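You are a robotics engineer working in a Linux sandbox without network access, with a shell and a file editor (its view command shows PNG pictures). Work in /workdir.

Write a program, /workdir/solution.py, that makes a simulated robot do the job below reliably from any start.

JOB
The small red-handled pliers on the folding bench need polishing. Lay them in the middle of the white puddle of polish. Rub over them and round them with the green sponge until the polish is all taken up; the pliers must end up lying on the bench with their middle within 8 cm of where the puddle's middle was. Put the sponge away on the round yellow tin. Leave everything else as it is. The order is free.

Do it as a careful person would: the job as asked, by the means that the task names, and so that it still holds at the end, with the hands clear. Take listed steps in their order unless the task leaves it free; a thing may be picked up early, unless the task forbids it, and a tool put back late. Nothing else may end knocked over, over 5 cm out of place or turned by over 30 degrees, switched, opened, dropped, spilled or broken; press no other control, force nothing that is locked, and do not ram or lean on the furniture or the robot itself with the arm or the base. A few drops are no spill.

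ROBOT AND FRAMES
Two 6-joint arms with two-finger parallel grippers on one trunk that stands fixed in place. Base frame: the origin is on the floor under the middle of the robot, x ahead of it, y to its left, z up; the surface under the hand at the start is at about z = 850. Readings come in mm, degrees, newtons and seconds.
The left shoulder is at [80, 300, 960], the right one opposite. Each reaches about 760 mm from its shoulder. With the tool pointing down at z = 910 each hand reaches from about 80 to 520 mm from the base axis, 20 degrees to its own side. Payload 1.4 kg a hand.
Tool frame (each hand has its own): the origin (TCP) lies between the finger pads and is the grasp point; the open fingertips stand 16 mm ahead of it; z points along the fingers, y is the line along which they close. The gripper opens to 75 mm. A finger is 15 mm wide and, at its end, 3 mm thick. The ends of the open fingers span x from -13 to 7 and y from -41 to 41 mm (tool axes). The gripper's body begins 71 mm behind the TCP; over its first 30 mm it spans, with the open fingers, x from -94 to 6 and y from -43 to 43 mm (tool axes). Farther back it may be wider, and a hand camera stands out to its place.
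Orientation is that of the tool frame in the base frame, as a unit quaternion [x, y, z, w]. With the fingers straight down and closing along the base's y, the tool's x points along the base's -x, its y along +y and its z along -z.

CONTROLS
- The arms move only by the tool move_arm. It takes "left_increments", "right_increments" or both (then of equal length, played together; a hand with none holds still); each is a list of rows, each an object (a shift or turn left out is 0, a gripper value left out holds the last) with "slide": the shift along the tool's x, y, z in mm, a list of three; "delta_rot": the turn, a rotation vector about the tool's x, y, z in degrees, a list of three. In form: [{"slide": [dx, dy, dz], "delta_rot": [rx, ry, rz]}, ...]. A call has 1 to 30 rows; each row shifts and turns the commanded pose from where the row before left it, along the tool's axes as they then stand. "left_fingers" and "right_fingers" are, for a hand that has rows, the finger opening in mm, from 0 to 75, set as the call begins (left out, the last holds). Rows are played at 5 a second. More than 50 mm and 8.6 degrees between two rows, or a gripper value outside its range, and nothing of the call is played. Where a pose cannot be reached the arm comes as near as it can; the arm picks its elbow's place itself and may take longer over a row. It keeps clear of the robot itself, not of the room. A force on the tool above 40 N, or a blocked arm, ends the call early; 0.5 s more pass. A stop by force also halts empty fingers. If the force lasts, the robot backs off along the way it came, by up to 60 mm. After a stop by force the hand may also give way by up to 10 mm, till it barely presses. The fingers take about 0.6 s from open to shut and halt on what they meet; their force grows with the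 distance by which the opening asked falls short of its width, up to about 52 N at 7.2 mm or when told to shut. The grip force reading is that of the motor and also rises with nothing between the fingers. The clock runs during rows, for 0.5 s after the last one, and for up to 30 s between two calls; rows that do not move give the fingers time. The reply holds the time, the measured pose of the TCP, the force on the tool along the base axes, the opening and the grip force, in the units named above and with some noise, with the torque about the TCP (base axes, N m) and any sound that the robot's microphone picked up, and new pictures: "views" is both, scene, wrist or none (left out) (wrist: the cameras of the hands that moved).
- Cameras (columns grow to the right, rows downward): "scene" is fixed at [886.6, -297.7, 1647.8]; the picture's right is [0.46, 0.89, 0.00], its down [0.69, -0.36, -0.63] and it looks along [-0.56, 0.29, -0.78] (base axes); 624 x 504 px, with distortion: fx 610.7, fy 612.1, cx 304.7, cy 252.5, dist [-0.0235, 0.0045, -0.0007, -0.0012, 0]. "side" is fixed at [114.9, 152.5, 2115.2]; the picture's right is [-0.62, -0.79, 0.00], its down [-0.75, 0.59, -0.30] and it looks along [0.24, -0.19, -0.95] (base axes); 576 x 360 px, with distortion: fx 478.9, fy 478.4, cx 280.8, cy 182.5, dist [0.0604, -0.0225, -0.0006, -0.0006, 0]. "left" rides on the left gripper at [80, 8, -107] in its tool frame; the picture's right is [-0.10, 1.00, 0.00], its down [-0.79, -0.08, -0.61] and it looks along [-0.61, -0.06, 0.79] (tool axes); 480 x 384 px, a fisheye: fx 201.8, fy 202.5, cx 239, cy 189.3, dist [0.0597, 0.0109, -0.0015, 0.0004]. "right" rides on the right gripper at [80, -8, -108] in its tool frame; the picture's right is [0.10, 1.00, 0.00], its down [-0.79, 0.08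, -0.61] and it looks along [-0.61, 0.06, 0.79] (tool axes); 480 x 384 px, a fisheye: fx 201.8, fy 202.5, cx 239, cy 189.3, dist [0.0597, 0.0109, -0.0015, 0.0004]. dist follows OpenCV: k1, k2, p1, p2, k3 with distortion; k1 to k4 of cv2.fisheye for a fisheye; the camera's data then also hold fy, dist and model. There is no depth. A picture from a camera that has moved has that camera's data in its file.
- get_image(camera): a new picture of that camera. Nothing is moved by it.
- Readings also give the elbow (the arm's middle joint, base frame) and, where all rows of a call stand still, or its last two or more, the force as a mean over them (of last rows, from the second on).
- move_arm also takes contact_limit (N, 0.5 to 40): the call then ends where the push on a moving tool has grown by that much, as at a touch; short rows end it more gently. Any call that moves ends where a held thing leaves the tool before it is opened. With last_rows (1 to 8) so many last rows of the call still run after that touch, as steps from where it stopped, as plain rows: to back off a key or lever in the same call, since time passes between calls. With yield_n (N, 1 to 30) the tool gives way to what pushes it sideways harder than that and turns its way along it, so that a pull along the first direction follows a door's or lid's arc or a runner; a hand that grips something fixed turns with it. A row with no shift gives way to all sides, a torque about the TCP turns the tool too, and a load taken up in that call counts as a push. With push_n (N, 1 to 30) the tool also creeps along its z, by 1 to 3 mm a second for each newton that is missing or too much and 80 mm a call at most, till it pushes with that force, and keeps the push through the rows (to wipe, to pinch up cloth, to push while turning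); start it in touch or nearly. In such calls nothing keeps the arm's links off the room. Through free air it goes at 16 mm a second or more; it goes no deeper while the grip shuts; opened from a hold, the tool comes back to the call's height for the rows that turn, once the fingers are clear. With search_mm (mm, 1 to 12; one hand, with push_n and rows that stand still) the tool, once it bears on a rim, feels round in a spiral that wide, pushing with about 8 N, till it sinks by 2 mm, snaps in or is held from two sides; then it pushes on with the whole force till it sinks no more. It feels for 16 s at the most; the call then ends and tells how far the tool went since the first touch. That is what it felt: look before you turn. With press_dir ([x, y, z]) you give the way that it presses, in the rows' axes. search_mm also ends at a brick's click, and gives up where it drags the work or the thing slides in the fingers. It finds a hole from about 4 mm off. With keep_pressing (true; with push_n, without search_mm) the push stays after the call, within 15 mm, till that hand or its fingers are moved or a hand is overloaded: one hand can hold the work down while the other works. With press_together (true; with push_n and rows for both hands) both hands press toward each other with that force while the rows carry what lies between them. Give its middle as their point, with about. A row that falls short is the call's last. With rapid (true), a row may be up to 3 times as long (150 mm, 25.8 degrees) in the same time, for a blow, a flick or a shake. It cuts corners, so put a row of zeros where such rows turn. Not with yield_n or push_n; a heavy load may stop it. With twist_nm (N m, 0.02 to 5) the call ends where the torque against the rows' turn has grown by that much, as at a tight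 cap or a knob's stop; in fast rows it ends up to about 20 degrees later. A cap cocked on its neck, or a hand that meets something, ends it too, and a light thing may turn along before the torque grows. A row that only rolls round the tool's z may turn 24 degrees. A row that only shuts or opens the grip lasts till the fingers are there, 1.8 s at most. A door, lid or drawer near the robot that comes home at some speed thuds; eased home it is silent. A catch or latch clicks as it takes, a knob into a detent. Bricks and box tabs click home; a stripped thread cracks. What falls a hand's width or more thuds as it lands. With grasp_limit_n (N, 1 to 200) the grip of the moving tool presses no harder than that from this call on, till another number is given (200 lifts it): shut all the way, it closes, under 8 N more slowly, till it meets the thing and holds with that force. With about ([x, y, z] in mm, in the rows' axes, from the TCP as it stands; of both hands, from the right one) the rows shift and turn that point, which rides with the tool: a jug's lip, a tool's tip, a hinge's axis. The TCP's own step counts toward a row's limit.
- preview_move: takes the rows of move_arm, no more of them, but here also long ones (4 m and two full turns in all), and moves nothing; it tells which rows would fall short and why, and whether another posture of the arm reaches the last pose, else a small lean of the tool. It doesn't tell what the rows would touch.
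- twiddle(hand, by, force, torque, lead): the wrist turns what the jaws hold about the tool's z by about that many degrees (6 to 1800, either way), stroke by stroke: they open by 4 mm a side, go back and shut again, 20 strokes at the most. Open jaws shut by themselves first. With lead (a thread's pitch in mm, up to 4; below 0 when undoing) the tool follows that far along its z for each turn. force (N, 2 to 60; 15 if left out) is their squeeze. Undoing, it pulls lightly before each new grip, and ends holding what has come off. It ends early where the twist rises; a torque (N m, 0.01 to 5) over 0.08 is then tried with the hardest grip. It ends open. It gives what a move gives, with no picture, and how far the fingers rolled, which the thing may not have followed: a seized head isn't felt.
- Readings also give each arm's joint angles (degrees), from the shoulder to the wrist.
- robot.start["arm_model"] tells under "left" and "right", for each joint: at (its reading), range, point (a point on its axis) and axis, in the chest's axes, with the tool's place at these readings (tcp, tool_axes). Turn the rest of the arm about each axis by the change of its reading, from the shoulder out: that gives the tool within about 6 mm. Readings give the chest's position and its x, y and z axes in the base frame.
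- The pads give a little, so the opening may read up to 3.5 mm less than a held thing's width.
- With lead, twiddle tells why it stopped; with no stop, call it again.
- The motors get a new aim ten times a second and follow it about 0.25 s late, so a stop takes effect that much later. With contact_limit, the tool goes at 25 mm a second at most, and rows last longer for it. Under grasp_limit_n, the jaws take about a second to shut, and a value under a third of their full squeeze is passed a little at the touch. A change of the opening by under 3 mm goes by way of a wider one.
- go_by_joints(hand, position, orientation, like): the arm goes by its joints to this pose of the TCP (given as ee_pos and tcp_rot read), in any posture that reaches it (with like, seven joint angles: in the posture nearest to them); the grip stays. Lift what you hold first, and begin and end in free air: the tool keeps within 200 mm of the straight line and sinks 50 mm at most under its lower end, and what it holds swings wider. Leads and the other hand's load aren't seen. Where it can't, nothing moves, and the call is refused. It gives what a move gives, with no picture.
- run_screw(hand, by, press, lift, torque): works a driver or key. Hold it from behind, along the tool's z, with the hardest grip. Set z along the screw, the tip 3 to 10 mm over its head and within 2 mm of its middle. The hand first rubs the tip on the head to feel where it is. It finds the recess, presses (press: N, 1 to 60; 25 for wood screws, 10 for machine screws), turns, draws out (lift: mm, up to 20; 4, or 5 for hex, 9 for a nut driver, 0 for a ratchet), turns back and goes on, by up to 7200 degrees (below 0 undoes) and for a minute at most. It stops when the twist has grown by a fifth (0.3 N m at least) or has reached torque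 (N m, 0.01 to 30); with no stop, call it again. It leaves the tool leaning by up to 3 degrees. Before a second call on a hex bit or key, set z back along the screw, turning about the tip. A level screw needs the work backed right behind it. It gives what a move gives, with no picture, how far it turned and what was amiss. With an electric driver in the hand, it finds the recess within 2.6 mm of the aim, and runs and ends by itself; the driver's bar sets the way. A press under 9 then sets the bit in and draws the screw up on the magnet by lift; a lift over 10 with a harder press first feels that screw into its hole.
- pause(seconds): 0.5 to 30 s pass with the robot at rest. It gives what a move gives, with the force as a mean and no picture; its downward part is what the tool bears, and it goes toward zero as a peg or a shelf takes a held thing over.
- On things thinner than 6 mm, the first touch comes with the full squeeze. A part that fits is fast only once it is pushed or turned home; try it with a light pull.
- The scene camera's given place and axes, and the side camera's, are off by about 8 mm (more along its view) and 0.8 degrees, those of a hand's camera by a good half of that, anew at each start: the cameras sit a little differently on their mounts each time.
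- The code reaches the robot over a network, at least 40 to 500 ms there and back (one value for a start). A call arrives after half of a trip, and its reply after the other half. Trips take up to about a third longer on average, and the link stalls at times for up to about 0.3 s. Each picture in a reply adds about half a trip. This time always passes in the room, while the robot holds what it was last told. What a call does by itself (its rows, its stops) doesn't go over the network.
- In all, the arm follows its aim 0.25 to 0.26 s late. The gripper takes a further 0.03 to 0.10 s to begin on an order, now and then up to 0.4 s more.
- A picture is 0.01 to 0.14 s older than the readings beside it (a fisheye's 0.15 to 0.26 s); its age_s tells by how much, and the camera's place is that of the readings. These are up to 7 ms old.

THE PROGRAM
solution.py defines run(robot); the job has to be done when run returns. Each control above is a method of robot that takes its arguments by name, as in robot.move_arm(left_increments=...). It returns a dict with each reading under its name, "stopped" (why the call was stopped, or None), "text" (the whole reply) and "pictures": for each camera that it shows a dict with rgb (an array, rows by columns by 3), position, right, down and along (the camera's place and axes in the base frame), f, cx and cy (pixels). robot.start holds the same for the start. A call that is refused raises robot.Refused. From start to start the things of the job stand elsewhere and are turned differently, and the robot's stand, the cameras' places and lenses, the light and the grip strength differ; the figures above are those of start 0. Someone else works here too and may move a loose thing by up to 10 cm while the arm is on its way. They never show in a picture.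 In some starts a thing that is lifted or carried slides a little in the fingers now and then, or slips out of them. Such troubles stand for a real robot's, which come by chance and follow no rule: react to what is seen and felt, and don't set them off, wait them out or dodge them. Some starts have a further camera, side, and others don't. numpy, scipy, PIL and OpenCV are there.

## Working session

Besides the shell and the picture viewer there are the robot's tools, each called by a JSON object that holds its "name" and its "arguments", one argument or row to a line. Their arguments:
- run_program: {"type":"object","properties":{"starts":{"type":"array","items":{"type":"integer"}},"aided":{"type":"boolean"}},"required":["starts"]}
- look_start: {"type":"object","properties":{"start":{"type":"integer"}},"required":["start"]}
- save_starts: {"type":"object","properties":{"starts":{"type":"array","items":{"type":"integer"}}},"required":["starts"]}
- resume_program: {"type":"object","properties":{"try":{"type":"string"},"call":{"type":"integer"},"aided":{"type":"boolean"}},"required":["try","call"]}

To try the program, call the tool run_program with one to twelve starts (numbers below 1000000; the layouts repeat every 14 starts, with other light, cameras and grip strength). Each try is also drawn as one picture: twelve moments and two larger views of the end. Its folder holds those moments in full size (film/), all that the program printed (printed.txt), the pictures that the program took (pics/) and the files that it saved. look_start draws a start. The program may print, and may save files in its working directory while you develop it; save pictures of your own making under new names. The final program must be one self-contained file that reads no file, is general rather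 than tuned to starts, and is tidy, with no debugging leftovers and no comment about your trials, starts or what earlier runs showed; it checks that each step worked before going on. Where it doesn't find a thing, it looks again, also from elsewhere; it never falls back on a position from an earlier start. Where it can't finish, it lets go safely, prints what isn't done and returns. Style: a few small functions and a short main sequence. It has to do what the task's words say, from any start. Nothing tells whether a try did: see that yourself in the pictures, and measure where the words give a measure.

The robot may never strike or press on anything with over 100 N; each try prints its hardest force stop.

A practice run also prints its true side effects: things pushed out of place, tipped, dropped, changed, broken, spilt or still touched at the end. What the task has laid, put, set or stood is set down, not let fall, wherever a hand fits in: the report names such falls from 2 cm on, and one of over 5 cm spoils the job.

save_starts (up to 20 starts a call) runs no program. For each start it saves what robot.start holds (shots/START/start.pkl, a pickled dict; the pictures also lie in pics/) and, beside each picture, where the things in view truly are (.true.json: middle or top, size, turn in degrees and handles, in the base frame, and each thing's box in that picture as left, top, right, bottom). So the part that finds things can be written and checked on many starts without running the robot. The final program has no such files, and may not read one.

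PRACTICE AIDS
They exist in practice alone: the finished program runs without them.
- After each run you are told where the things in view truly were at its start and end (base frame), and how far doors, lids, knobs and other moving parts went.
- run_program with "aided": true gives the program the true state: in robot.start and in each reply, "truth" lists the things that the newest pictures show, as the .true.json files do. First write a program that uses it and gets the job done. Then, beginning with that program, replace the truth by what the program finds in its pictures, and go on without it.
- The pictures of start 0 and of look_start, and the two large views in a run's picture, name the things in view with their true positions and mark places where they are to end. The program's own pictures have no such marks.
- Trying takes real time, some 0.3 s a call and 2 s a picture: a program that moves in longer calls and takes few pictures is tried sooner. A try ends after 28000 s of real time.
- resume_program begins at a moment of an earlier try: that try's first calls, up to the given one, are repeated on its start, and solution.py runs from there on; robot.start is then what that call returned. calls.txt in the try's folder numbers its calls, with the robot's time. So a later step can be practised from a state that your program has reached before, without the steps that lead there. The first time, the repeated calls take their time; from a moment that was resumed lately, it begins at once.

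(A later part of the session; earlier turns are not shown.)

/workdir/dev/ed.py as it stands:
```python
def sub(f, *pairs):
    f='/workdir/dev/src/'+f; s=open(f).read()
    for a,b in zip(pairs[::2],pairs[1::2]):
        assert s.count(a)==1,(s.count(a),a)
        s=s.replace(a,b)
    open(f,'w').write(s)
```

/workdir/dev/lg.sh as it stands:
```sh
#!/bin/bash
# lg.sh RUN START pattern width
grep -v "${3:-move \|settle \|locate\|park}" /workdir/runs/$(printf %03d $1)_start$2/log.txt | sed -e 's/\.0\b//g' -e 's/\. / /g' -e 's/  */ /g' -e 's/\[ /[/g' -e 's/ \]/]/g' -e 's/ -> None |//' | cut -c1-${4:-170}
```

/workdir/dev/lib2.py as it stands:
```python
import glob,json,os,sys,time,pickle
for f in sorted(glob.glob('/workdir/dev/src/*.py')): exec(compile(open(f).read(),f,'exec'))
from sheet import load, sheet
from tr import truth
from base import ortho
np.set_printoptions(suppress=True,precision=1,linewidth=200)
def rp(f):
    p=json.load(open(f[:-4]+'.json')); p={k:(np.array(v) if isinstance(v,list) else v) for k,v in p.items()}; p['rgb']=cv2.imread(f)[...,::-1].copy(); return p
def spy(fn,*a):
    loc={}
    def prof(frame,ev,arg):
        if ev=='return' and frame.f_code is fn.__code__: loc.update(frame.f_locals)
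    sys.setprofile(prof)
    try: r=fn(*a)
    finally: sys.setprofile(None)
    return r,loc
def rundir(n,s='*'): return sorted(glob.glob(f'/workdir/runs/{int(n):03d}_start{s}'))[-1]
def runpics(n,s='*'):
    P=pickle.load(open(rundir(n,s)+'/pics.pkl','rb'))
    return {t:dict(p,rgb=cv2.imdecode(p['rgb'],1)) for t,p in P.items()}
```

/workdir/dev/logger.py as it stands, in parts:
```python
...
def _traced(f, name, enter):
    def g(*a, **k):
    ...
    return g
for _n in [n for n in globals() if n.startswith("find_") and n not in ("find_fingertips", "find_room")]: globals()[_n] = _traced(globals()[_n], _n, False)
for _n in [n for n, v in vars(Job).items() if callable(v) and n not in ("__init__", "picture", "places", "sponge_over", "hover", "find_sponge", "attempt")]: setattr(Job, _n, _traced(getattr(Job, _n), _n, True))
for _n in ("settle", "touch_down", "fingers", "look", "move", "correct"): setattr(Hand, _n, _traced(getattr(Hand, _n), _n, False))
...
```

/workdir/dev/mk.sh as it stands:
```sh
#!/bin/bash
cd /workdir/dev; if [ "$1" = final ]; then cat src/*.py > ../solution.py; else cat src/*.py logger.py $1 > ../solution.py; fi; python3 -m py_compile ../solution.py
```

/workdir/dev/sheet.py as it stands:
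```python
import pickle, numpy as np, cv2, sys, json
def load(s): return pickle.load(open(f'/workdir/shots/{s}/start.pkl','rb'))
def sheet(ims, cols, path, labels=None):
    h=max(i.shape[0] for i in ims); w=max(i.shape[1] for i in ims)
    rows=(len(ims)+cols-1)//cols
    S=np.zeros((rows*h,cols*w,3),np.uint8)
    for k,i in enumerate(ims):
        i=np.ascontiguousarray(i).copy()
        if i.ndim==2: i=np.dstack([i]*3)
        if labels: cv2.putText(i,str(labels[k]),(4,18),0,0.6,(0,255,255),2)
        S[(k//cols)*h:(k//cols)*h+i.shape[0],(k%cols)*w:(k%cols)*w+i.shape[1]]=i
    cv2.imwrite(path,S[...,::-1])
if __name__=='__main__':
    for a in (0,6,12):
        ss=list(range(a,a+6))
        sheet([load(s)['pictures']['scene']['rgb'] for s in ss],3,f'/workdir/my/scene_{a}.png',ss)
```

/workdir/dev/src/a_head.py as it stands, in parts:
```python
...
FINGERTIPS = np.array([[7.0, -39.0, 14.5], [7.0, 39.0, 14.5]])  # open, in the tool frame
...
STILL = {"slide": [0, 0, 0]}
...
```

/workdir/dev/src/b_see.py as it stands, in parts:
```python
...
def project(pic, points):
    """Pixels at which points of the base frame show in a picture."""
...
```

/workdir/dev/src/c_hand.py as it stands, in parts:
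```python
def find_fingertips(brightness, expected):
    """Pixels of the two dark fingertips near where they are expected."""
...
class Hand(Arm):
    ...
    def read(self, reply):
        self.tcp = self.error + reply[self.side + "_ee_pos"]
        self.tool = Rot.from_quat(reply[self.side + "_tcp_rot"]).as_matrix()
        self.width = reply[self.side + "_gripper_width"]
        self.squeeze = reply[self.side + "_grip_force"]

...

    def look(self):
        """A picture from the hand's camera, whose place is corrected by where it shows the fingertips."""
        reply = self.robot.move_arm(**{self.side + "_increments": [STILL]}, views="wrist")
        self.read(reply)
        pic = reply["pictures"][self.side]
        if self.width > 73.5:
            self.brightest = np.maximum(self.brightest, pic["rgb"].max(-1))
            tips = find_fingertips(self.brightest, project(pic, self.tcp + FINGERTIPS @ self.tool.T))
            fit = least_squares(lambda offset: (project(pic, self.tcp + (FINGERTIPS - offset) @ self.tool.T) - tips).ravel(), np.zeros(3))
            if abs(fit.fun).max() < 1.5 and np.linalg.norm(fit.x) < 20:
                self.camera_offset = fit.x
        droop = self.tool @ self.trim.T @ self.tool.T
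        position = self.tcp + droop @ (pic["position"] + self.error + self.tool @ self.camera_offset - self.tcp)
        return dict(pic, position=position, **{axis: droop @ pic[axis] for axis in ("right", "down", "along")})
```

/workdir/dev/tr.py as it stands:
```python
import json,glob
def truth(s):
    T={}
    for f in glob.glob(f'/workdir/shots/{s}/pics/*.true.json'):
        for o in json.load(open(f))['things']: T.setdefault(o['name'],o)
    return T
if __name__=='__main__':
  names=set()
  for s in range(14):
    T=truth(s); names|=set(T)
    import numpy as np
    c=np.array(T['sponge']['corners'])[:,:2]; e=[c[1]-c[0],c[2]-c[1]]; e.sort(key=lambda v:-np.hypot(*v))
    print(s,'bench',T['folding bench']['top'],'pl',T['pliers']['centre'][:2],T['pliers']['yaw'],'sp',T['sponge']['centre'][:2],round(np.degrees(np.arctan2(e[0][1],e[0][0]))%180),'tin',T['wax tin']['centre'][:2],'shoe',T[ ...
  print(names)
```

{"name": "run_program", "arguments": {
  "starts": [0,1,4,8,9,11],
  "aided": true
}}

```text
start 0: the program ran to its end; ended at 380 s after 248 calls; force stops 0; side effects: none; picture: runs/013_start0/film.png
truly, at the start (base frame, mm): pliers middle [454.0, -261.0, 858.0], turned 3.0 degrees; folding bench top [738.0, -400.0, 850.0], turned -90.0 degrees; sponge middle [462.0, 93.0, 866.0]; wax tin middle [687.0, 18.0, 859.0], turned 64.0 degrees; shoe middle [558.0, 281.0, 887.0], turned -90.0 degrees; shoe middle [558.0, 399.0, 887.0], turned -90.0 degrees; shoe dryer dial middle [788.0, 155.0, 914.0], turned to 0.0 degrees (shut 0.0, open 90.0)
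truly, at the end (base frame, mm): pliers middle [563.0, -177.0, 858.0], turned -38.0 degrees; folding bench top [738.0, -400.0, 850.0], turned -90.0 degrees; sponge middle [676.0, 21.0, 884.0]; wax tin middle [687.0, 18.0, 859.0], turned 64.0 degrees; shoe middle [558.0, 281.0, 887.0], turned -90.0 degrees; shoe middle [558.0, 399.0, 887.0], turned -90.0 degrees
truly, parts that move: shoe dryer dial turns from 0 (shut) to 90 (open) degrees: 0 at the start, 0 to 0 on the way, 0 at the end; shoe dryer lid turns from 0 (shut) to 100 (open) degrees: -0 at the start, -0 to -0 on the way, -0 at the end
Trouble: the sponge slipped out of the left hand.

start 1: the program ran to its end; ended at 501 s after 276 calls; force stops 0; side effects: none; picture: runs/013_start1/film.png
truly, at the start (base frame, mm): pliers middle [404.0, -184.0, 858.0], turned -166.0 degrees; folding bench top [688.0, -250.0, 850.0], turned -90.0 degrees; sponge middle [474.0, 156.0, 866.0]; wax tin middle [594.0, 300.0, 859.0], turned 160.0 degrees; shoe middle [508.0, 431.0, 887.0], turned -90.0 degrees; shoe middle [508.0, 549.0, 887.0], turned -90.0 degrees; shoe dryer dial middle [738.0, 305.0, 914.0], turned to 0.0 degrees (shut 0.0, open 90.0); ironing pad middle [578.0, -650.0, 854.0], turned -90.0 degrees; tea towel middle [578.0, -653.0, 859.0], its own corners [[429.0, -456.0, 859.0], [429.0, -818.0, 862.0], [709.0, -837.0, 860.0], [708.0, -476.0, 865.0]], 100% lying open
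truly, at the end (base frame, mm): pliers middle [522.0, -4.0, 858.0], turned 169.0 degrees; folding bench top [688.0, -250.0, 850.0], turned -90.0 degrees; sponge middle [477.0, 158.0, 883.0]; wax tin middle [594.0, 300.0, 859.0], turned 160.0 degrees; shoe middle [508.0, 431.0, 887.0], turned -90.0 degrees; shoe middle [508.0, 549.0, 887.0], turned -90.0 degrees
truly, parts that move: shoe dryer dial turns from 0 (shut) to 90 (open) degrees: 0 at the start, 0 to 0 on the way, 0 at the end; shoe dryer lid turns from 0 (shut) to 100 (open) degrees: -0 at the start, -0 to -0 on the way, -0 at the end
Trouble: the fingers did not close on the sponge.
Trouble: the sponge cannot be seen.
Trouble: the sponge cannot be seen.
Trouble: the sponge cannot be seen.
Not done: rubbing over and round the pliers.
Trouble: the sponge cannot be seen.
Trouble: the sponge cannot be seen.
Trouble: the sponge cannot be seen.
Trouble: the sponge cannot be seen.
Not done: taking up all the polish.
Trouble: the sponge cannot be seen.
Trouble: the sponge cannot be seen.
Trouble: the sponge cannot be seen.
Trouble: the sponge cannot be seen.
Not done: putting the sponge on the tin.

start 4: the program ran to its end; ended at 299 s after 197 calls; force stops 0; side effects: none; picture: runs/013_start4/film.png
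truly, at the start (base frame, mm): pliers middle [504.0, -169.0, 858.0], turned -20.0 degrees; folding bench top [688.0, -300.0, 850.0], turned -90.0 degrees; sponge middle [389.0, 161.0, 866.0]; wax tin middle [569.0, 119.0, 859.0], turned 100.0 degrees; shoe middle [508.0, 381.0, 887.0], turned -90.0 degrees; shoe middle [508.0, 499.0, 887.0], turned -90.0 degrees; shoe dryer dial middle [738.0, 255.0, 914.0], turned to 0.0 degrees (shut 0.0, open 90.0); ironing pad middle [578.0, -700.0, 854.0], turned -90.0 degrees; tea towel middle [578.0, -703.0, 859.0], its own corners [[429.0, -506.0, 859.0], [429.0, -868.0, 862.0], [709.0, -887.0, 860.0], [708.0, -526.0, 865.0]], 100% lying open
truly, at the end (base frame, mm): pliers middle [519.0, -62.0, 858.0], turned -26.0 degrees; folding bench top [688.0, -300.0, 850.0], turned -90.0 degrees; sponge middle [572.0, 121.0, 884.0]; wax tin middle [569.0, 119.0, 859.0], turned 100.0 degrees; shoe middle [508.0, 381.0, 887.0], turned -90.0 degrees; shoe middle [508.0, 499.0, 887.0], turned -90.0 degrees
truly, parts that move: shoe dryer dial turns from 0 (shut) to 90 (open) degrees: 0 at the start, 0 to 0 on the way, 0 at the end; shoe dryer lid turns from 0 (shut) to 100 (open) degrees: -0 at the start, -0 to -0 on the way, -0 at the end
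Trouble: the left hand was stopped in row 3 (left hand): the held thing left the tool; the commanded pose is now the measured one.
Trouble: the left hand was stopped in row 2 (left hand): the held thing left the tool; the commanded pose is now the measured one.
Trouble: the left hand was stopped in row 2 (left hand): the held thing left the tool; the commanded pose is now the measured one.
Trouble: the pliers slipped out of the right hand.

start 8: the program ran to its end; ended at 259 s after 146 calls; force stops 0; side effects: none; picture: runs/013_start8/film.png
truly, at the start (base frame, mm): pliers middle [494.0, -184.0, 858.0], turned 92.0 degrees; folding bench top [738.0, -250.0, 850.0], turned -90.0 degrees; sponge middle [436.0, 196.0, 866.0]; wax tin middle [570.0, 276.0, 859.0], turned 26.0 degrees; shoe middle [558.0, 431.0, 887.0], turned -90.0 degrees; shoe middle [558.0, 549.0, 887.0], turned -90.0 degrees; shoe dryer dial middle [788.0, 305.0, 914.0], turned to 0.0 degrees (shut 0.0, open 90.0); ironing pad middle [628.0, -650.0, 854.0], turned -90.0 degrees; tea towel middle [628.0, -653.0, 859.0], its own corners [[479.0, -456.0, 859.0], [479.0, -818.0, 862.0], [759.0, -837.0, 860.0], [758.0, -476.0, 865.0]], 100% lying open
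truly, at the end (base frame, mm): pliers middle [567.0, -24.0, 858.0], turned -6.0 degrees; folding bench top [738.0, -250.0, 850.0], turned -90.0 degrees; sponge middle [576.0, 273.0, 884.0]; wax tin middle [570.0, 276.0, 859.0], turned 26.0 degrees; shoe middle [558.0, 431.0, 887.0], turned -90.0 degrees; shoe middle [558.0, 549.0, 887.0], turned -90.0 degrees
truly, parts that move: shoe dryer dial turns from 0 (shut) to 90 (open) degrees: 0 at the start, 0 to 0 on the way, 0 at the end; shoe dryer lid turns from 0 (shut) to 100 (open) degrees: -0 at the start, -0 to -0 on the way, -0 at the end
Trouble: the pliers slipped out of the right hand.

start 9: the program ran to its end; ended at 210 s after 132 calls; force stops 0; side effects: none; picture: runs/013_start9/film.png
truly, at the start (base frame, mm): pliers middle [548.0, -188.0, 858.0], turned -116.0 degrees; folding bench top [688.0, -200.0, 850.0], turned -90.0 degrees; sponge middle [507.0, 209.0, 866.0]; wax tin middle [561.0, 339.0, 859.0], turned 59.0 degrees; shoe middle [508.0, 481.0, 887.0], turned -90.0 degrees; shoe middle [508.0, 599.0, 887.0], turned -90.0 degrees; shoe dryer dial middle [738.0, 355.0, 914.0], turned to 0.0 degrees (shut 0.0, open 90.0); ironing pad middle [578.0, -600.0, 854.0], turned -90.0 degrees; tea towel middle [578.0, -603.0, 859.0], its own corners [[429.0, -406.0, 859.0], [429.0, -768.0, 862.0], [709.0, -787.0, 860.0], [708.0, -426.0, 865.0]], 100% lying open
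truly, at the end (base frame, mm): pliers middle [517.0, 49.0, 858.0], turned -166.0 degrees; folding bench top [688.0, -200.0, 850.0], turned -90.0 degrees; sponge middle [564.0, 349.0, 884.0]; wax tin middle [561.0, 339.0, 859.0], turned 58.0 degrees; shoe middle [508.0, 481.0, 887.0], turned -90.0 degrees; shoe middle [508.0, 599.0, 887.0], turned -90.0 degrees; ironing pad middle [578.0, -600.0, 854.0], turned -90.0 degrees; tea towel middle [578.0, -603.0, 859.0], its own corners [[429.0, -406.0, 859.0], [429.0, -768.0, 862.0], [709.0, -787.0, 860.0], [708.0, -426.0, 865.0]], 100% lying open
truly, parts that move: shoe dryer dial turns from 0 (shut) to 90 (open) degrees: 0 at the start, 0 to 0 on the way, 0 at the end; shoe dryer lid turns from 0 (shut) to 100 (open) degrees: -0 at the start, -0 to -0 on the way, -0 at the end

start 11: the program ran to its end; ended at 477 s after 279 calls; force stops 0; side effects: none; picture: runs/013_start11/film.png
truly, at the start (base frame, mm): pliers middle [585.0, -230.0, 858.0], turned 91.0 degrees; folding bench top [688.0, -250.0, 850.0], turned -90.0 degrees; sponge middle [462.0, 255.0, 866.0]; wax tin middle [636.0, 168.0, 859.0], turned 155.0 degrees; shoe middle [508.0, 431.0, 887.0], turned -90.0 degrees; shoe middle [508.0, 549.0, 887.0], turned -90.0 degrees; shoe dryer dial middle [738.0, 305.0, 914.0], turned to 0.0 degrees (shut 0.0, open 90.0); ironing pad middle [578.0, -650.0, 854.0], turned -90.0 degrees; tea towel middle [578.0, -653.0, 859.0], its own corners [[429.0, -456.0, 859.0], [429.0, -818.0, 862.0], [709.0, -837.0, 860.0], [708.0, -476.0, 865.0]], 100% lying open
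truly, at the end (base frame, mm): pliers middle [509.0, -15.0, 858.0], turned -7.0 degrees; folding bench top [688.0, -250.0, 850.0], turned -90.0 degrees; sponge middle [456.0, 255.0, 883.0]; wax tin middle [636.0, 168.0, 859.0], turned 155.0 degrees; shoe middle [508.0, 431.0, 887.0], turned -90.0 degrees; shoe middle [508.0, 549.0, 887.0], turned -90.0 degrees
truly, parts that move: shoe dryer dial turns from 0 (shut) to 90 (open) degrees: 0 at the start, 0 to 0 on the way, 0 at the end; shoe dryer lid turns from 0 (shut) to 100 (open) degrees: -0 at the start, -0 to -0 on the way, -0 at the end
Trouble: the fingers did not close on the sponge.
Trouble: the sponge cannot be seen.
Trouble: the sponge cannot be seen.
Trouble: the sponge cannot be seen.
Not done: rubbing over and round the pliers.
Trouble: the sponge cannot be seen.
Trouble: the sponge cannot be seen.
Trouble: the sponge cannot be seen.
Trouble: the sponge cannot be seen.
Not done: taking up all the polish.
Trouble: the sponge cannot be seen.
Trouble: the sponge cannot be seen.
Trouble: the sponge cannot be seen.
Trouble: the sponge cannot be seen.
Not done: putting the sponge on the tin.
```

```bash
cd /workdir/dev; for s in 1 11; do ./lg.sh 13 $s "locate\|park\|settle\|TRUE pl\|TRUE wax" 135 | sed -n '/take_sponge/,/stand_back/p' | head -36 | sed 's/ w 7[45][.0-9]* sq 0[.0-9]*//'; echo; done
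```

```text
31/42/62 take_sponge 
32/42/64 find_solid <32_scene> (,) arr(64, 3) 34 -> ([499.9 139.3 883.7],81.5,rot[-3.7 -0.1 -0])
32/42/64 find_sponge <32_scene> 18 -> ([499.9 139.3 883.7],81.5,rot[-3.7 -0.1 -0])
32/42/64 find_solid <32_scene> (,) arr(64, 3) 16 -> ([492.8 149.8 865.8],79.6,rot[-0.6 -0.1 -0])
32/42/64 find_sponge <32_scene> -> ([492.8 149.8 865.8],79.6,rot[-0.6 -0.1 -0])
32/42/64 plan_sponge [492.8 149.8 865.8] 79.6
32/42/64 plan_sponge -> ((6,8,0,35,0),259.6)
33/47/69 move left aim [493.9 155.7 965 -100.4 35 0] lag [4.2 2.7 3.2] F [-7.2, 0.2, -2.6]
34/49/70 move left aim [493.9 155.7 948.8 -100.4 35 0] lag [0.7 3.2 -2.5] F [4.8, -0.4, 1.3]
35/50/73 look left -> <35_left> | aim [493.9 155.7 948.8 -100.4 35 0] lag [0.6 3.2 -2.5] F [4.7, -0.3, 1.3] cam [-1.1 1.6
35/50/73 find_solid <35_left> (,) arr(64, 3) 34 -> ([476.3 145.9 859.3],75.5,rot[0.7 -3.3 0])
35/50/73 find_sponge <35_left> 18 -> ([476.3 145.9 859.3],75.5,rot[0.7 -3.3 0])
35/50/73 find_solid <35_left> (,) arr(64, 3) 16 -> ([476.3 145.9 859.2],75.5,rot[0.7 -3.3 0])
35/50/73 find_sponge <35_left> -> ([476.3 145.9 859.2],75.5,rot[0.7 -3.3 0])
35/50/73 agree left [476.3 145.9 859.2] [492.8 149.8 865.8] sponge
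35/50/73 correct left [16.5 4 6.6] aim [510.4 159.7 955.4 -100.4 35 0] lag [0.6 3.2 -2.5] F [4.7, -0.3, 1.3]
36/52/75 move left aim [494.3 155.6 908.8 -104.5 35 0] lag [0.9 2.8 -5.9] F [10.1, -1.2, -0.4]
37/53/78 move left aim [493.6 153.4 913.5 -104.5 35 0] lag [-0.5 1.5 -8] F [4.3, 1.2, -0.2]
38/54/80 look left -> <38_left> | aim [493.6 153.4 913.5 -104.5 35 0] lag [-0.5 1.5 -8.1] F [2.8, 0.6, -0.6] cam [0.9 15.4 
38/54/80 find_solid <38_left> (,) arr(64, 3) 34 -> ([503.5 149.3 872],75.9,rot[0 -0.3 0])
38/54/80 find_sponge <38_left> 18 -> ([503.5 149.3 872],75.9,rot[0 -0.3 0])
38/54/80 find_solid <38_left> (,) arr(64, 3) 16 -> ([503.5 149.2 871.9],75.9,rot[-0.1 -0.3 -0])
38/54/80 find_sponge <38_left> -> ([503.5 149.2 871.9],75.9,rot[-0.1 -0.3 -0])
38/54/80 agree left [503.5 149.2 871.9] [492.8 149.8 865.8] sponge
38/54/80 correct left [-10.7 0.6 -6.1] aim [482.9 154 907.4 -104.5 35 0] lag [-0.5 1.5 -8.1] F [2.8, 0.6, -0.6]
39/55/81 move left aim [494.3 155.6 906.8 -104.1 35 0] lag [1 -0.2 4.8] F [-3.8, 0.7, 1.5]
40/56/84 look left -> <40_left> | aim [494.3 155.6 906.8 -104.1 35 0] lag [1 -0.2 4.8] F [-4.5, -0.2, -0.3] cam [4.2 6.4 
40/56/84 find_solid <40_left> (,) arr(64, 3) 34 -> ([484.3 156.2 862.2],75.8,rot[0.6 0.4 -0])
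40/56/84 find_sponge <40_left> 18 -> ([484.3 156.2 862.2],75.8,rot[0.6 0.4 -0])
40/56/84 find_solid <40_left> (,) arr(64, 3) 16 -> ([484.3 156.2 862.2],75.9,rot[0.6 0.4 -0])
40/56/84 find_sponge <40_left> -> ([484.3 156.2 862.2],75.9,rot[0.6 0.4 -0])
40/56/84 agree left [484.3 156.2 862.2] [492.8 149.8 865.8] sponge
40/56/84 correct left [8.5 -6.4 3.6] aim [502.8 149.3 910.4 -104.1 35 0] lag [1 -0.2 4.8] F [-4.5, -0.2, -0.3]
41/57/86 move left aim [494.3 155.6 906.8 -104.1 35 0] lag [0 -1.7 -4.1] F [3.7, -0.9, 0.7]
42/58/87 look left -> <42_left> | aim [494.3 155.6 906.8 -104.1 35 0] lag [-0.1 -1.7 -4.1] F [4.6, -1.7, 0.7] cam [-1.6 16.
42/58/88 find_solid <42_left> (,) arr(64, 3) 34 -> ([502.1 142.3 869.5],75.8,rot[-0.4 -0.3 -0])

34/44/80 take_sponge 
35/44/82 find_solid <35_scene> (,) arr(64, 3) 34 -> ([462 252.4 883.8],63.1,rot[-0.3 0 0])
35/44/82 find_sponge <35_scene> 18 -> ([462 252.4 883.8],63.1,rot[-0.3 0 0])
35/44/82 find_solid <35_scene> (,) arr(64, 3) 16 -> ([452.4 273.7 865.9],61.6,rot[-0.1 0 0])
35/44/82 find_sponge <35_scene> -> ([452.4 273.7 865.9],61.6,rot[-0.1 0 0])
35/44/82 plan_sponge [452.4 273.7 865.9] 61.6
35/44/82 plan_sponge -> ((6,8,0,35,0),61.6)
36/49/86 move left aim [449.6 268.5 965 61.6 35 0] lag [-1.1 0.6 1.1] F [-2, 0, 0]
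37/50/87 move left aim [449.6 268.5 948.9 61.6 35 0] lag [0.7 0.1 4.6] F [0.7, 0, 1.9]
38/50/89 look left -> <38_left> | aim [449.6 268.5 948.9 61.6 35 0] lag [0.7 0.1 4.6] F [0.7, 0.3, 1.8] cam [0.8 1.4 -5.8
38/50/89 find_solid <38_left> (,) arr(64, 3) 34 -> ([463.3 255.7 862.2],57.6,rot[0.3 0.6 -0])
38/50/89 find_sponge <38_left> 18 -> ([463.3 255.7 862.2],57.6,rot[0.3 0.6 -0])
38/50/89 find_solid <38_left> (,) arr(64, 3) 16 -> ([463.3 255.7 862.1],57.6,rot[0.4 0.5 -0])
38/50/89 find_sponge <38_left> -> ([463.3 255.7 862.1],57.6,rot[0.4 0.5 -0])
38/50/89 agree left [463.3 255.7 862.1] [452.4 273.7 865.9] sponge
38/50/89 correct left [-10.9 18 3.8] aim [438.7 286.5 952.7 61.6 35 0] lag [0.7 0.1 4.6] F [0.7, 0.3, 1.8]
39/52/91 move left aim [449.2 268.7 908.9 57.6 35 0] lag [0.4 1.2 5.5] F [-0.3, 0.5, 2.1]
40/53/93 look left -> <40_left> | aim [449.2 268.7 908.9 57.6 35 0] lag [0.4 1.2 5.4] F [0.5, 0.4, 1.3] cam [-7.1 18.3 -3.3
40/53/93 find_solid <40_left> (,) arr(64, 3) 34 -> ([443.1 289.3 869.2],57.6,rot[0.2 0.2 -0])
40/53/93 find_sponge <40_left> 18 -> ([443.1 289.3 869.2],57.6,rot[0.2 0.2 -0])
40/53/94 find_solid <40_left> (,) arr(64, 3) 16 -> ([443.1 289.4 869.1],57.6,rot[0.3 0.1 -0])
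40/53/94 find_sponge <40_left> -> ([443.1 289.4 869.1],57.6,rot[0.3 0.1 -0])
40/53/94 agree left [443.1 289.4 869.1] [452.4 273.7 865.9] sponge
40/53/94 correct left [9.3 -15.7 -3.2] aim [458.5 253 905.7 57.6 35 0] lag [0.4 1.2 5.4] F [0.5, 0.4, 1.3]
41/55/96 move left aim [449.2 268.7 906.9 57.6 35 0] lag [-1.4 -2.5 -3.3] F [5.8, -2.5, 0.2]
42/56/98 move left aim [450.3 270.7 909.6 57.6 35 0] lag [-2.4 -2.1 -5.6] F [3, -1.9, -1.1]
43/57/100 look left -> <43_left> | aim [450.3 270.7 909.6 57.6 35 0] lag [-2.4 -2.1 -5.6] F [2.5, -1.3, -0.8] cam [-0.2 4.3
43/57/100 find_solid <43_left> (,) arr(64, 3) 34 -> ([461.2 261.8 865.1],58.2,rot[-0.3 0.1 0])
43/57/100 find_sponge <43_left> 18 -> ([461.2 261.8 865.1],58.2,rot[-0.3 0.1 0])
43/57/101 find_solid <43_left> (,) arr(64, 3) 16 -> ([461.2 261.8 865.1],58.2,rot[-0.3 0.1 0])
43/57/101 find_sponge <43_left> -> ([461.2 261.8 865.1],58.2,rot[-0.3 0.1 0])
43/57/101 agree left [461.2 261.8 865.1] [452.4 273.7 865.9] sponge
43/57/101 correct left [-8.8 11.9 0.8] aim [441.5 282.6 910.4 57.6 35 0] lag [-2.4 -2.1 -5.6] F [2.5, -1.3, -0.8]
44/58/103 move left aim [449.3 268.6 906.9 58.2 35 0] lag [-1.2 2.2 1.7] F [-7.5, 3.8, -2.1]
45/59/105 look left -> <45_left> | aim [449.3 268.6 906.9 58.2 35 0] lag [-1.2 2.2 1.8] F [-3.9, 2.2, -0.6] cam [-5.6 17.
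45/59/105 find_solid <45_left> (,) arr(64, 3) 34 -> ([443.4 283.5 866.3],57.7,rot[-0.1 0.1 0])
```

```bash
cd /workdir/dev; python3 - <<'E'
from ed import sub
s=open('src/c_hand.py').read()
s=s[:s.index('    def look(self):')]+'''    def look(self):
        """A picture from the hand's camera, whose place is corrected by where it shows the fingertips."""
        reply = self.robot.move_arm(**{self.side + "_increments": [STILL]}, views="wrist")
        self.read(reply)
        pic = reply["pictures"][self.side]
        pic = dict(pic, position=pic["position"] + self.error - self.tcp)

        def tips_at(offset):
            return project(pic, (FINGERTIPS - offset) @ self.tool.T)

        if self.width > 73.5:
            self.brightest = np.maximum(self.brightest, pic["rgb"].max(-1))
            tips = find_fingertips(self.brightest, tips_at(0))
            fit = least_squares(lambda offset: (tips_at(offset) - tips).ravel(), np.zeros(3))
            if abs(fit.fun).max() < 1.5 and np.linalg.norm(fit.x) < 20:
                self.camera_offset = fit.x
        droop = self.tool @ self.trim.T @ self.tool.T
        position = self.tcp + droop @ (pic["position"] + self.tool @ self.camera_offset)
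        return dict(pic, position=position, **{axis: droop @ pic[axis] for axis in ("right", "down", "along")})

'''
open('src/c_hand.py','w').write(s)
s=open('logger.py').read()
s=s.replace('("find_fingertips", "find_room")','("find_fingertips", "find_room", "find_solid", "find_sponge")').replace('"hover", "find_sponge", "attempt")','"hover", "agree", "locate", "attempt")').replace('_traced(getattr(Job, _n), _n, True)','_traced(getattr(Job, _n), _n, not _n.startswith(("find", "plan")))')
open('logger.py','w').write(s)
E
cat > lg.sh <<'E'
#!/bin/bash
# lg.sh RUN START grep-v-pattern width
grep -v "${3:-move \|settle \|park}" /workdir/runs/$(printf %03d $1)_start$2/log.txt | python3 -c "
import sys,re
for l in sys.stdin:
    l=re.sub(r'^(\d+)/\d+/\d+',r'\1',l.rstrip())
    l=re.sub(r'-?\d+\.\d*',lambda m:str(int(round(float(m[0])))),l)
    l=re.sub(' +',' ',l).replace('[ ','[').replace(' ]',']').replace(' -> None |','').replace(', ',' ').replace(' w 75 sq 0','')
    if ' correct ' in l: l=l.split(' aim')[0]
    print(l[:${4:-170}])
" 2>/dev/null
E
./lg.sh 13 9 "park\|settle\|move\|look\|TRUE wax\|draw" 130 | sed -n '/rub_pliers/,$p' | grep -v find_solid | tail -n +22
```

```text
46 find_pliers <46_scene> -> ([525 20 858],-169,0)
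46 locate -> ([525 20 858],-169,0)
46 lay_pliers -> ([525 20 858],-169,0)
46 rub ((0,76),(25,64),(-35,64),(25,64),(0,76))
47 TRUE sponge [497 112 916] [938]
48 TRUE sponge [506 107 890] [912]
49 TRUE sponge [499 111 879] [900]
50 TRUE sponge [506 107 871] [892]
50 touch_down left [508 96 875] 13 aim [509 95 862 11 35 0] lag [3 -2 9] w 29 sq 13 F [1 0 2]
52 TRUE pliers [516 45 858] [-167 1]
52 TRUE sponge [498 111 913] [934]
52 rub ((0,-78),(25,-66),(-35,-66),(25,-66),(0,-78))
53 TRUE sponge [522 -37 916] [938]
54 TRUE sponge [527 -46 889] [911]
55 TRUE sponge [530 -48 886] [909]
56 TRUE sponge [531 -47 867] [886]
57 TRUE sponge [532 -47 867] [886]
57 touch_down left [536 -56 875] 13 aim [537 -55 844 11 35 0] lag [4 -3 21] w 30 sq 14 F [2 -2 4]
59 TRUE sponge [520 -32 911] [932]
59 rub ([-3 -2],[15 -2],[-21 -2],[15 -2],[-21 -2],[15 -2],[-3 -2]) 16
60 TRUE sponge [514 31 910] [931]
61 TRUE sponge [512 32 900] [921]
62 TRUE sponge [513 31 890] [913]
62 touch_down left [519 19 891] 6 aim [517 18 889 11 35 0] lag [2 1 4] w 29 sq 13 F [2 -2 2]
64 TRUE pliers [488 42 858] [-173 1]
64 TRUE sponge [512 35 911] [932]
64 wipe_up
64 take_sponge
64 polish_left
65 TRUE sponge [558 42 924] [946]
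67 TRUE sponge [457 186 912] [933]
67 locate pliers
68 find_pliers <68_scene> -> ([497 17 858],-175,0)
68 locate -> ([497 17 858],-175,0)
68 find_polish <66_left> cells2271 -> cells262
69 find_polish <69_scene> cells594 -> cells267
70 find_polish <70_side> cells645 -> cells322
70 polish_left -> (arr(476 2),arr(80 2))
70 rub ((-28,73),(-28,-7),(-28,1),(33,1),(-37,1),(33,22),(-37,22),(33,1))
71 TRUE sponge [475 102 916] [938]
72 TRUE sponge [475 102 891] [913]
73 TRUE sponge [475 102 885] [907]
74 TRUE sponge [478 101 868] [889]
75 TRUE sponge [479 101 867] [887]
75 touch_down left [481 89 875] 13 aim [480 89 848 11 35 0] lag [6 -2 16] w 30 sq 13 F [-1 0 5]
77 TRUE pliers [524 -5 858] [-180 1]
77 TRUE sponge [529 51 869] [891]
78 TRUE pliers [523 -6 858] [-176 1]
78 TRUE sponge [479 33 911] [932]
78 polish_left
79 TRUE sponge [558 43 924] [946]
81 TRUE sponge [453 185 913] [934]
81 locate pliers
82 find_pliers <82_scene> -> ([531 -30 858],-178,0)
82 locate -> ([531 -30 858],-178,0)
82 find_polish <80_left> cells2196 -> cells0
83 find_polish <83_scene> cells594 -> cells0
84 find_polish <84_side> cells645 -> cells0
84 polish_left -> ([],arr(80 2))
84 rub ((-3,30),(-3,-12),(-3,-4),(35,-4),(-35,-4),(35,18),(-35,18),(35,-4))
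85 TRUE sponge [505 65 917] [939]
86 TRUE sponge [509 61 889] [911]
87 TRUE sponge [507 63 883] [905]
88 TRUE sponge [509 62 869] [891]
89 TRUE sponge [510 62 868] [888]
89 touch_down left [513 51 875] 13 aim [514 52 852 11 35 0] lag [3 -4 15] w 29 sq 13 F [0 0 4]
91 TRUE pliers [528 -10 858] [-176 1]
91 TRUE sponge [501 41 868] [889]
92 TRUE pliers [527 -11 858] [-175 1]
92 TRUE sponge [479 28 912] [933]
92 polish_left
93 TRUE sponge [557 43 925] [947]
95 TRUE sponge [454 185 913] [934]
95 locate pliers
96 find_pliers <96_scene> -> ([535 -35 858],-177,0)
96 locate -> ([535 -35 858],-177,0)
96 find_polish <94_left> cells2228 -> cells0
97 find_polish <97_scene> cells594 -> cells0
98 find_polish <98_side> cells645 -> cells0
98 polish_left -> ([],arr(80 2))
98 put_sponge_away
98 take_sponge
98 locate tin
99 find_tin <99_scene> -> [572 317 868]
99 locate -> [572 317 868]
100 TRUE sponge [563 240 922] [943]
101 TRUE sponge [563 240 922] [944]
101 find_tin_closely <101_left> -> [570 334 858]
102 TRUE sponge [555 349 901] [921]
103 TRUE sponge [558 349 897] [917]
104 TRUE sponge [562 349 893] [914]
105 TRUE sponge [564 349 887] [906]
105 touch_down left [564 333 882] aim [568 333 874 6 35 0] lag [2 1 13] w 29 sq 13 F [1 0 3]
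106 let_go left
107 TRUE sponge [564 349 884] [900]
107 fingers left 75 aim [568 333 874 6 35 0] lag [0 1 9] F [0 0 1]
109 locate sponge
110 find_sponge <110_scene> 18 -> ([574 327 884],8,rot[0 0 0])
110 locate -> ([574 327 884],8,rot[0 0 0])
110 centre_pliers
110 lay_pliers
110 locate pliers
111 find_pliers <111_scene> -> ([535 -35 858],-177,0)
111 locate -> ([535 -35 858],-177,0)
111 plan_pliers [535 -35 858] -177 0
111 plan_pliers -> (right,(25,7,180,40,0),191)
111 take_pliers right (25,7,180,40,0) [535 -35 858] -177
114 find_pliers <114_right> -> ([535 -28 858],-175,0)
114 agree right [535 -28 858] [535 -35 858] pliers
114 correct right [0 -7 0]
116 find_pliers <116_right> -> ([535 -36 857],-176,0)
116 agree right [535 -36 857] [535 -35 858] pliers
116 correct right [1 1 1]
119 touch_down right [560 -33 865] aim [560 -32 858 4 40 0] lag [2 1 10] F [0 -1 1]
121 TRUE pliers [526 -9 858] [-172 1]
121 fingers right 0 aim [560 -32 858 4 40 0] lag [2 0 7] w 54 sq 35 F [1 0 2]
122 TRUE pliers [519 -13 886] [-172 4]
123 TRUE pliers [512 43 883] [-166 3]
124 TRUE pliers [515 47 871] [-166 3]
125 TRUE pliers [517 49 858] [-166 1]
125 touch_down right [552 27 865] aim [556 32 867 11 40 0] lag [-2 -3 -1] w 54 sq 36 F [6 4 2]
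126 let_go right
127 fingers right 75 aim [556 32 867 11 40 0] lag [0 -4 1] F [2 2 2]
129 locate pliers
130 find_pliers <130_scene> -> ([527 24 858],-169,0)
130 locate -> ([527 24 858],-169,0)
130 lay_pliers -> ([527 24 858],-169,0)
130 retire left
130 retire right
```

```bash
cd /workdir/dev; cat > t_td.py <<'E'
import re,sys,numpy as np
for s in sys.argv[2:]:
    L=open(f'/workdir/runs/{int(sys.argv[1]):03d}_start{s}/log.txt').read().split('\n'); seq=[]; tz=None
    for l in L:
        if m:=re.search(r'TRUE sponge \[(.*?)\]',l): tz=float(m[1].split(',')[2])
        if m:=re.search(r'move (\w+) .*aim \[(.*?)\] lag \[(.*?)\]',l):
            a=np.array(m[2].split(),float); g=np.array(m[3].split(),float); seq.append((a[2],a[2]+g[2],tz))
        if 'touch_down left' in l:
            i=len(seq)-1
            while i>1 and seq[i-1][1]>seq[i][1]-1 and seq[i][1]<seq[-1][1]+24: i-=1
            print(s,'lag%.0f'%(seq[i][1]-seq[i][0]),' '.join('%.0f/%.1f@%d'%(a[0]-b[0],a[1]-b[1],b[2] or 0) for a,b in zip(seq[i:],seq[i+1:])))
E
python3 t_td.py 13 0 4 8 9; for s in 4 8; do ./lg.sh 13 $s "park\|settle\|look\|TRUE wax\|TRUE sp\|locate\|agree" 130 | grep -B12 -A3 '!! move: the pliers' ; done;  ./lg.sh 13 0 "park\|settle\|look\|TRUE wax\|TRUE pl\|locate\|agree\|find_s" 150 | grep -B9 -A3 '!! move: the sp'
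```

```text
0 lag7 37/26.5@882 10/4.3@879 6/2.9@878 28/5.8@875
0 lag-16 8/-0.1@888 22/0.8@888 22/5.1@885 16/3.6@882 38/7.5@879
0 lag7 37/38.3@878 24/12.1@868
0 lag7 37/36.8@878 25/12.3@868
0 lag4 10/11.6@893 16/11.3@882
0 lag4 34/32.1@882 27/16.0@868
0 lag4 34/35.5@879 24/10.7@869
0 lag1 31/26.7@885 4/5.0@880 24/13.8@868
0 lag2 10/10.2@909 14/14.6@894 15/6.9@888
4 lag0 30/24.8@887 6/8.3@879 22/12.8@868
4 lag3 34/30.0@882 28/19.2@867
4 lag-10 8/7.9@899 22/11.7@888
4 lag0 30/25.6@887 4/4.1@883 25/17.2@868
4 lag0 30/26.3@885 4/6.0@879 23/12.8@868
4 lag-0 30/24.2@887 5/9.0@878 21/10.6@869
4 lag-1 29/23.6@886 5/5.9@880 24/14.0@869
4 lag-3 7/5.1@892 18/8.7@886
8 lag5 35/32.4@878 28/15.7@867
8 lag5 35/36.0@874 24/11.6@867
8 lag-8 8/8.8@895 5/1.6@894 21/13.6@881
8 lag5 35/31.3@879 29/16.4@867
8 lag5 35/30.8@880 4/4.4@876 25/12.8@867
8 lag5 10/11.1@905 16/9.7@896 6/7.5@888 14/4.3@886
9 lag1 31/26.2@890 5/10.9@879 19/9.8@871
9 lag10 28/23.0@867 8/1.3@867
9 lag-10 8/2.4@910 10/9.9@900 18/10.0@890
9 lag6 6/6.3@885 24/18.9@868 7/3.1@867
9 lag6 4/5.9@883 23/15.8@869 6/2.4@868
9 lag1 16/20.1@901 10/4.7@897 5/3.6@893 17/8.5@887
160 find_pliers <160_right> -> ([491 -100 858],-32,0)
160 correct right [-8 -6 0]
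161 move right aim [463 -92 892 -32 30 0] lag [-3 -2 2] F [-4 -3 0]
162 move right aim [465 -91 890 -32 30 0] lag [-3 -3 1] F [-5 -3 -1]
163 move right aim [466 -90 876 -32 30 0] lag [2 0 7] F [0 0 2]
164 move right aim [461 -92 870 -32 30 0] lag [0 -1 2] F [1 0 1]
165 move right aim [462 -91 853 -32 30 0] lag [2 0 12] F [0 0 4]
165 touch_down right [463 -92 865] aim [462 -91 853 -32 30 0] lag [2 0 12] F [0 0 4]
167 TRUE pliers [473 -110 858] [-29 1]
167 fingers right 0 aim [462 -91 853 -32 30 0] lag [-1 -4 11] w 52 sq 37 F [1 2 5]
168 !! text (call 168): stopped in row 5 (right hand): the held thing left the tool; the commanded pose is now the measured one
168 TRUE pliers [462 -107 858] [-31 1]
168 !! move: the pliers slipped out of the right hand
168 stand_back
168 retire left
169 move left aim [285 289 985 0 10 0] lag [-2 2 -3] F [-1 0 -2]
16 find_pliers <16_right> -> ([494 -195 857],90,0)
16 correct right [-2 4 1]
17 move right aim [493 -216 892 90 40 0] lag [1 0 3] F [2 0 2]
18 move right aim [492 -216 874 90 40 0] lag [2 0 7] F [-1 -1 2]
19 move right aim [490 -216 848 90 40 0] lag [2 1 19] F [3 -2 7]
19 touch_down right [493 -216 865] aim [490 -216 848 90 40 0] lag [2 1 19] F [3 -2 7]
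21 TRUE pliers [500 -182 858] [97 1]
21 fingers right 0 aim [490 -216 848 90 40 0] lag [5 1 18] w 54 sq 35 F [0 0 5]
22 TRUE pliers [497 -184 895] [97 2]
22 move right aim [496 -215 912 90 40 0] lag [-2 -3 -5] w 54 sq 36 F [-4 0 -3]
23 !! text (call 23): stopped in row 18 (right hand): the held thing left the tool; the commanded pose is now the measured one
23 TRUE pliers [552 -84 858] [31 1]
23 !! move: the pliers slipped out of the right hand
23 stand_back
23 retire left
24 move left aim [280 300 985 0 10 0] lag [0 -1 0] F [2 0 1]
94 TRUE sponge [512 -219 882] [919]
94 move left aim [474 -224 863 -44 49 0] lag [13 -7 43] w 29 sq 6 F [6 -6 7]
95 TRUE sponge [517 -222 879] [913]
95 move left aim [468 -216 825 -44 49 0] lag [23 -18 73] w 29 sq 6 F [3 -3 10]
95 touch_down left [482 -224 881] 13 aim [468 -216 825 -44 49 0] lag [23 -18 73] w 29 sq 6 F [3 -3 10]
97 TRUE sponge [502 -200 889] [923]
97 move left aim [473 -213 931 -44 49 0] lag [5 4 -14] w 29 sq 5 F [1 2 -2]
97 rub ([5 -9],[23 -9],[-13 -9],[23 -9],[-13 -9],[23 -9],[5 -9]) 16
98 TRUE sponge [555 -157 906] [941]
98 !! move: the sponge slipped out of the left hand
98 stand_back
98 retire left
98 let_go left
```

```bash
cd /workdir/dev; for s in 0 1 4 8 9 11; do grep -c "text.*left the tool" ../runs/013_start$s/log.txt; done | xargs; grep -h "short by" ../runs/013_start*/log.txt | cut -c1-200 | head -5; ./lg.sh 13 4 "park\|settle\|look\|TRUE wax\|locate\|agree\|find_s\|find_p" 110 | sed 's/: the held thing.*//; s/!! text (call [0-9]*)://' | sed -n '/fingers left 28/,/put_sponge/p' | grep -v "move left" | head -75
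```

```text
0 0 15 1 0 0
51 fingers left 28 aim [395 154 878 59 35 -1] lag [0 0 0] w 29 sq 13 F [0 0 0]
51 draw_sponge_back
52  stopped in row 2 (left hand)
52 TRUE sponge [390 163 869] [888]
53  stopped in row 2 (left hand)
53 TRUE sponge [391 162 872] [891]
54  stopped in row 3 (left hand)
54 TRUE sponge [387 164 890] [909]
55  stopped in row 3 (left hand)
55 TRUE sponge [385 165 903] [923]
55 !! move: the left hand was stopped in row 3 (left hand)
55 stand_back
55 draw_sponge_back
56  stopped in row 3 (left hand)
56 TRUE sponge [385 165 908] [928]
57  stopped in row 3 (left hand)
57 TRUE sponge [382 167 908] [929]
58  stopped in row 3 (left hand)
58 TRUE sponge [384 166 910] [930]
59  stopped in row 2 (left hand)
59 TRUE sponge [383 166 910] [931]
59 !! move: the left hand was stopped in row 2 (left hand)
59 stand_back
59 draw_sponge_back
60  stopped in row 2 (left hand)
61  stopped in row 2 (left hand)
61 TRUE sponge [382 167 911] [931]
62  stopped in row 3 (left hand)
62 TRUE sponge [381 168 911] [931]
63  stopped in row 2 (left hand)
63 TRUE sponge [382 167 912] [932]
63 !! move: the left hand was stopped in row 2 (left hand)
63 stand_back
63 draw_sponge_back
64 TRUE sponge [454 101 911] [933]
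64 retire right
65 move right aim [281 -300 985 0 10 0] lag [1 0 0] F [2 0 2]
65 rub_pliers
65 take_sponge
65 lay_pliers
66 lay_pliers -> ([534 -47 858],-27,1)
66 rub ((0,90),(25,78),(-35,78),(25,78),(0,90))
67 TRUE sponge [560 36 912] [934]
68 TRUE sponge [563 30 887] [909]
69 TRUE sponge [561 31 879] [901]
70 TRUE sponge [564 30 868] [889]
70 touch_down left [563 25 879] 13 aim [562 22 863 -27 35 0] lag [4 1 12] w 29 sq 12 F [2 0 4]
72 TRUE sponge [557 30 902] [924]
72 rub ((0,-65),(25,-53),(-35,-53),(25,-53),(0,-65))
73 TRUE sponge [487 -107 912] [934]
74 TRUE sponge [490 -110 882] [904]
75 TRUE sponge [492 -112 867] [886]
75 touch_down left [492 -112 879] 13 aim [491 -115 859 -27 35 0] lag [4 -1 16] w 29 sq 13 F [2 -2 4]
77 TRUE sponge [490 -103 905] [927]
77 rub ([2 13],[20 13],[-16 13],[20 13],[-16 13],[20 13],[2 13]) 16
78 TRUE sponge [525 -39 899] [921]
79 TRUE sponge [527 -41 888] [910]
79 touch_down left [529 -44 895] 6 aim [529 -46 899 -27 35 0] lag [1 2 0] w 29 sq 12 F [3 -3 1]
81 TRUE pliers [520 -53 858] [-25 1]
81 TRUE sponge [525 -39 904] [925]
81 wipe_up
81 take_sponge
81 polish_left
82 TRUE sponge [555 -62 936] [959]
83 TRUE sponge [550 -59 913] [935]
83 draw_sponge_back
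84 TRUE sponge [433 113 870] [890]
85 TRUE sponge [436 111 874] [895]
86 TRUE sponge [455 101 897] [918]
87 TRUE sponge [458 100 900] [921]
87 polish_left -> (arr(340 2),arr(80 2))
87 rub ((-4,91),(-4,-7),(-4,1),(33,1),(-37,1),(33,14),(-37,14),(33,1))
88 TRUE sponge [560 38 912] [934]
89 TRUE sponge [558 33 887] [909]
90 TRUE sponge [558 33 883] [905]
```

```bash
cd /workdir/dev; ./lg.sh 13 4 "park\|settle\|TRUE wax\|TRUE pl\|locate\|agree\|find_s\|find_p" 150 | awk '($1>=62 && $1<=70) || ($1>=78 && $1<=88)' | grep -v "rub\|take_\|_back\|retire"; grep -n "^8[2-6] \|^8[2-6]:" ../runs/013_start4/calls.txt | cut -c1-250
```

```text
62 !! text (call 62): stopped in row 3 (left hand): the held thing left the tool; the commanded pose is now the measured one
62 TRUE sponge [381 168 911] [931]
63 !! text (call 63): stopped in row 2 (left hand): the held thing left the tool; the commanded pose is now the measured one
63 TRUE sponge [382 167 912] [932]
63 !! move: the left hand was stopped in row 2 (left hand): the held thing left the tool; the commanded pose is now the measured one
64 TRUE sponge [454 101 911] [933]
64 move left aim [462 95 921 -27 35 0] lag [-5 2 -2] w 29 sq 12 F [-4 2 0]
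65 move right aim [281 -300 985 0 10 0] lag [1 0 0] F [2 0 2]
65 lay_pliers
66 lay_pliers -> ([534 -47 858],-27,1)
67 TRUE sponge [560 36 912] [934]
67 move left aim [563 25 921 -27 35 0] lag [-1 5 0] w 29 sq 12 F [-7 5 -3]
68 TRUE sponge [563 30 887] [909]
68 move left aim [564 20 890 -27 35 0] lag [1 4 6] w 29 sq 12 F [0 0 2]
69 TRUE sponge [561 31 879] [901]
69 move left aim [562 21 885 -27 35 0] lag [0 4 3] w 29 sq 12 F [-2 2 2]
70 TRUE sponge [564 30 868] [889]
70 move left aim [562 22 863 -27 35 0] lag [4 1 12] w 29 sq 12 F [2 0 4]
70 touch_down left [563 25 879] 13 aim [562 22 863 -27 35 0] lag [4 1 12] w 29 sq 12 F [2 0 4]
78 TRUE sponge [525 -39 899] [921]
78 move left aim [529 -44 921 -27 35 0] lag [0 2 -10] w 29 sq 12 F [3 -3 0]
79 TRUE sponge [527 -41 888] [910]
79 move left aim [529 -46 899 -27 35 0] lag [1 2 0] w 29 sq 12 F [3 -3 1]
79 touch_down left [529 -44 895] 6 aim [529 -46 899 -27 35 0] lag [1 2 0] w 29 sq 12 F [3 -3 1]
81 TRUE sponge [525 -39 904] [925]
81 move left aim [529 -44 929 -27 35 0] lag [-1 2 -14] w 29 sq 12 F [-1 1 -2]
81 wipe_up
81 polish_left
82 TRUE sponge [555 -62 936] [959]
82 move left aim [549 -66 927 -27 35 0] lag [-2 7 -9] w 29 sq 12 F [3 0 0]
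83 TRUE sponge [550 -59 913] [935]
83 look left -> <83_left> | aim [549 -66 927 -27 35 0] lag [1 5 -13] w 29 sq 12 F [8 -5 0] cam [5 1 -3]
84 TRUE sponge [433 113 870] [890]
84 move left aim [462 95 921 -27 35 0] lag [-2 2 -15] w 29 sq 12 F [-2 0 -4]
85 TRUE sponge [436 111 874] [895]
86 TRUE sponge [455 101 897] [918]
87 TRUE sponge [458 100 900] [921]
87 polish_left -> (arr(340 2),arr(80 2))
88 TRUE sponge [560 38 912] [934]
88 move left aim [559 28 921 -27 35 0] lag [2 4 0] w 29 sq 12 F [-7 4 -1]
82:82 120.1 s move_arm
83:83 121.0 s move_arm
84:84 123.4 s move_arm
85:85 123.6 s get_image
86:86 124.2 s get_image
```

```bash
cd /workdir/dev; python3 - <<'E'
from lib2 import *
P=runpics(13,4); print([k for k in P if 60<int(k.split('_')[0])<135])
ims=[];lab=[]
for k in ('66_scene','85_scene','86_scene'):
    p=P[k]; u,v=project(p,np.array([450,100,930.])).astype(int)
    im=np.pad(p['rgb'],((120,120),(150,150),(0,0)))[v:v+240,u:u+300]; ims.append(cv2.resize(im,(480,384))); lab.append(k)
for k in [k for k in P if k.endswith('left') and int(k.split('_')[0])>80][:3]: ims.append(P[k]['rgb']); lab.append(k)
sheet(ims,3,'/workdir/my/a.png',lab)
E
```

```text
['66_scene', '71_scene', '76_scene', '80_scene', '83_left', '85_scene', '86_scene', '87_side', '92_scene', '96_left', '98_scene', '99_scene', '100_side', '105_scene', '109_left', '111_scene', '112_scene', '113_side', '118_scene', '122_left', '124_scene', '125_scene', '126_side', '131_scene']
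```

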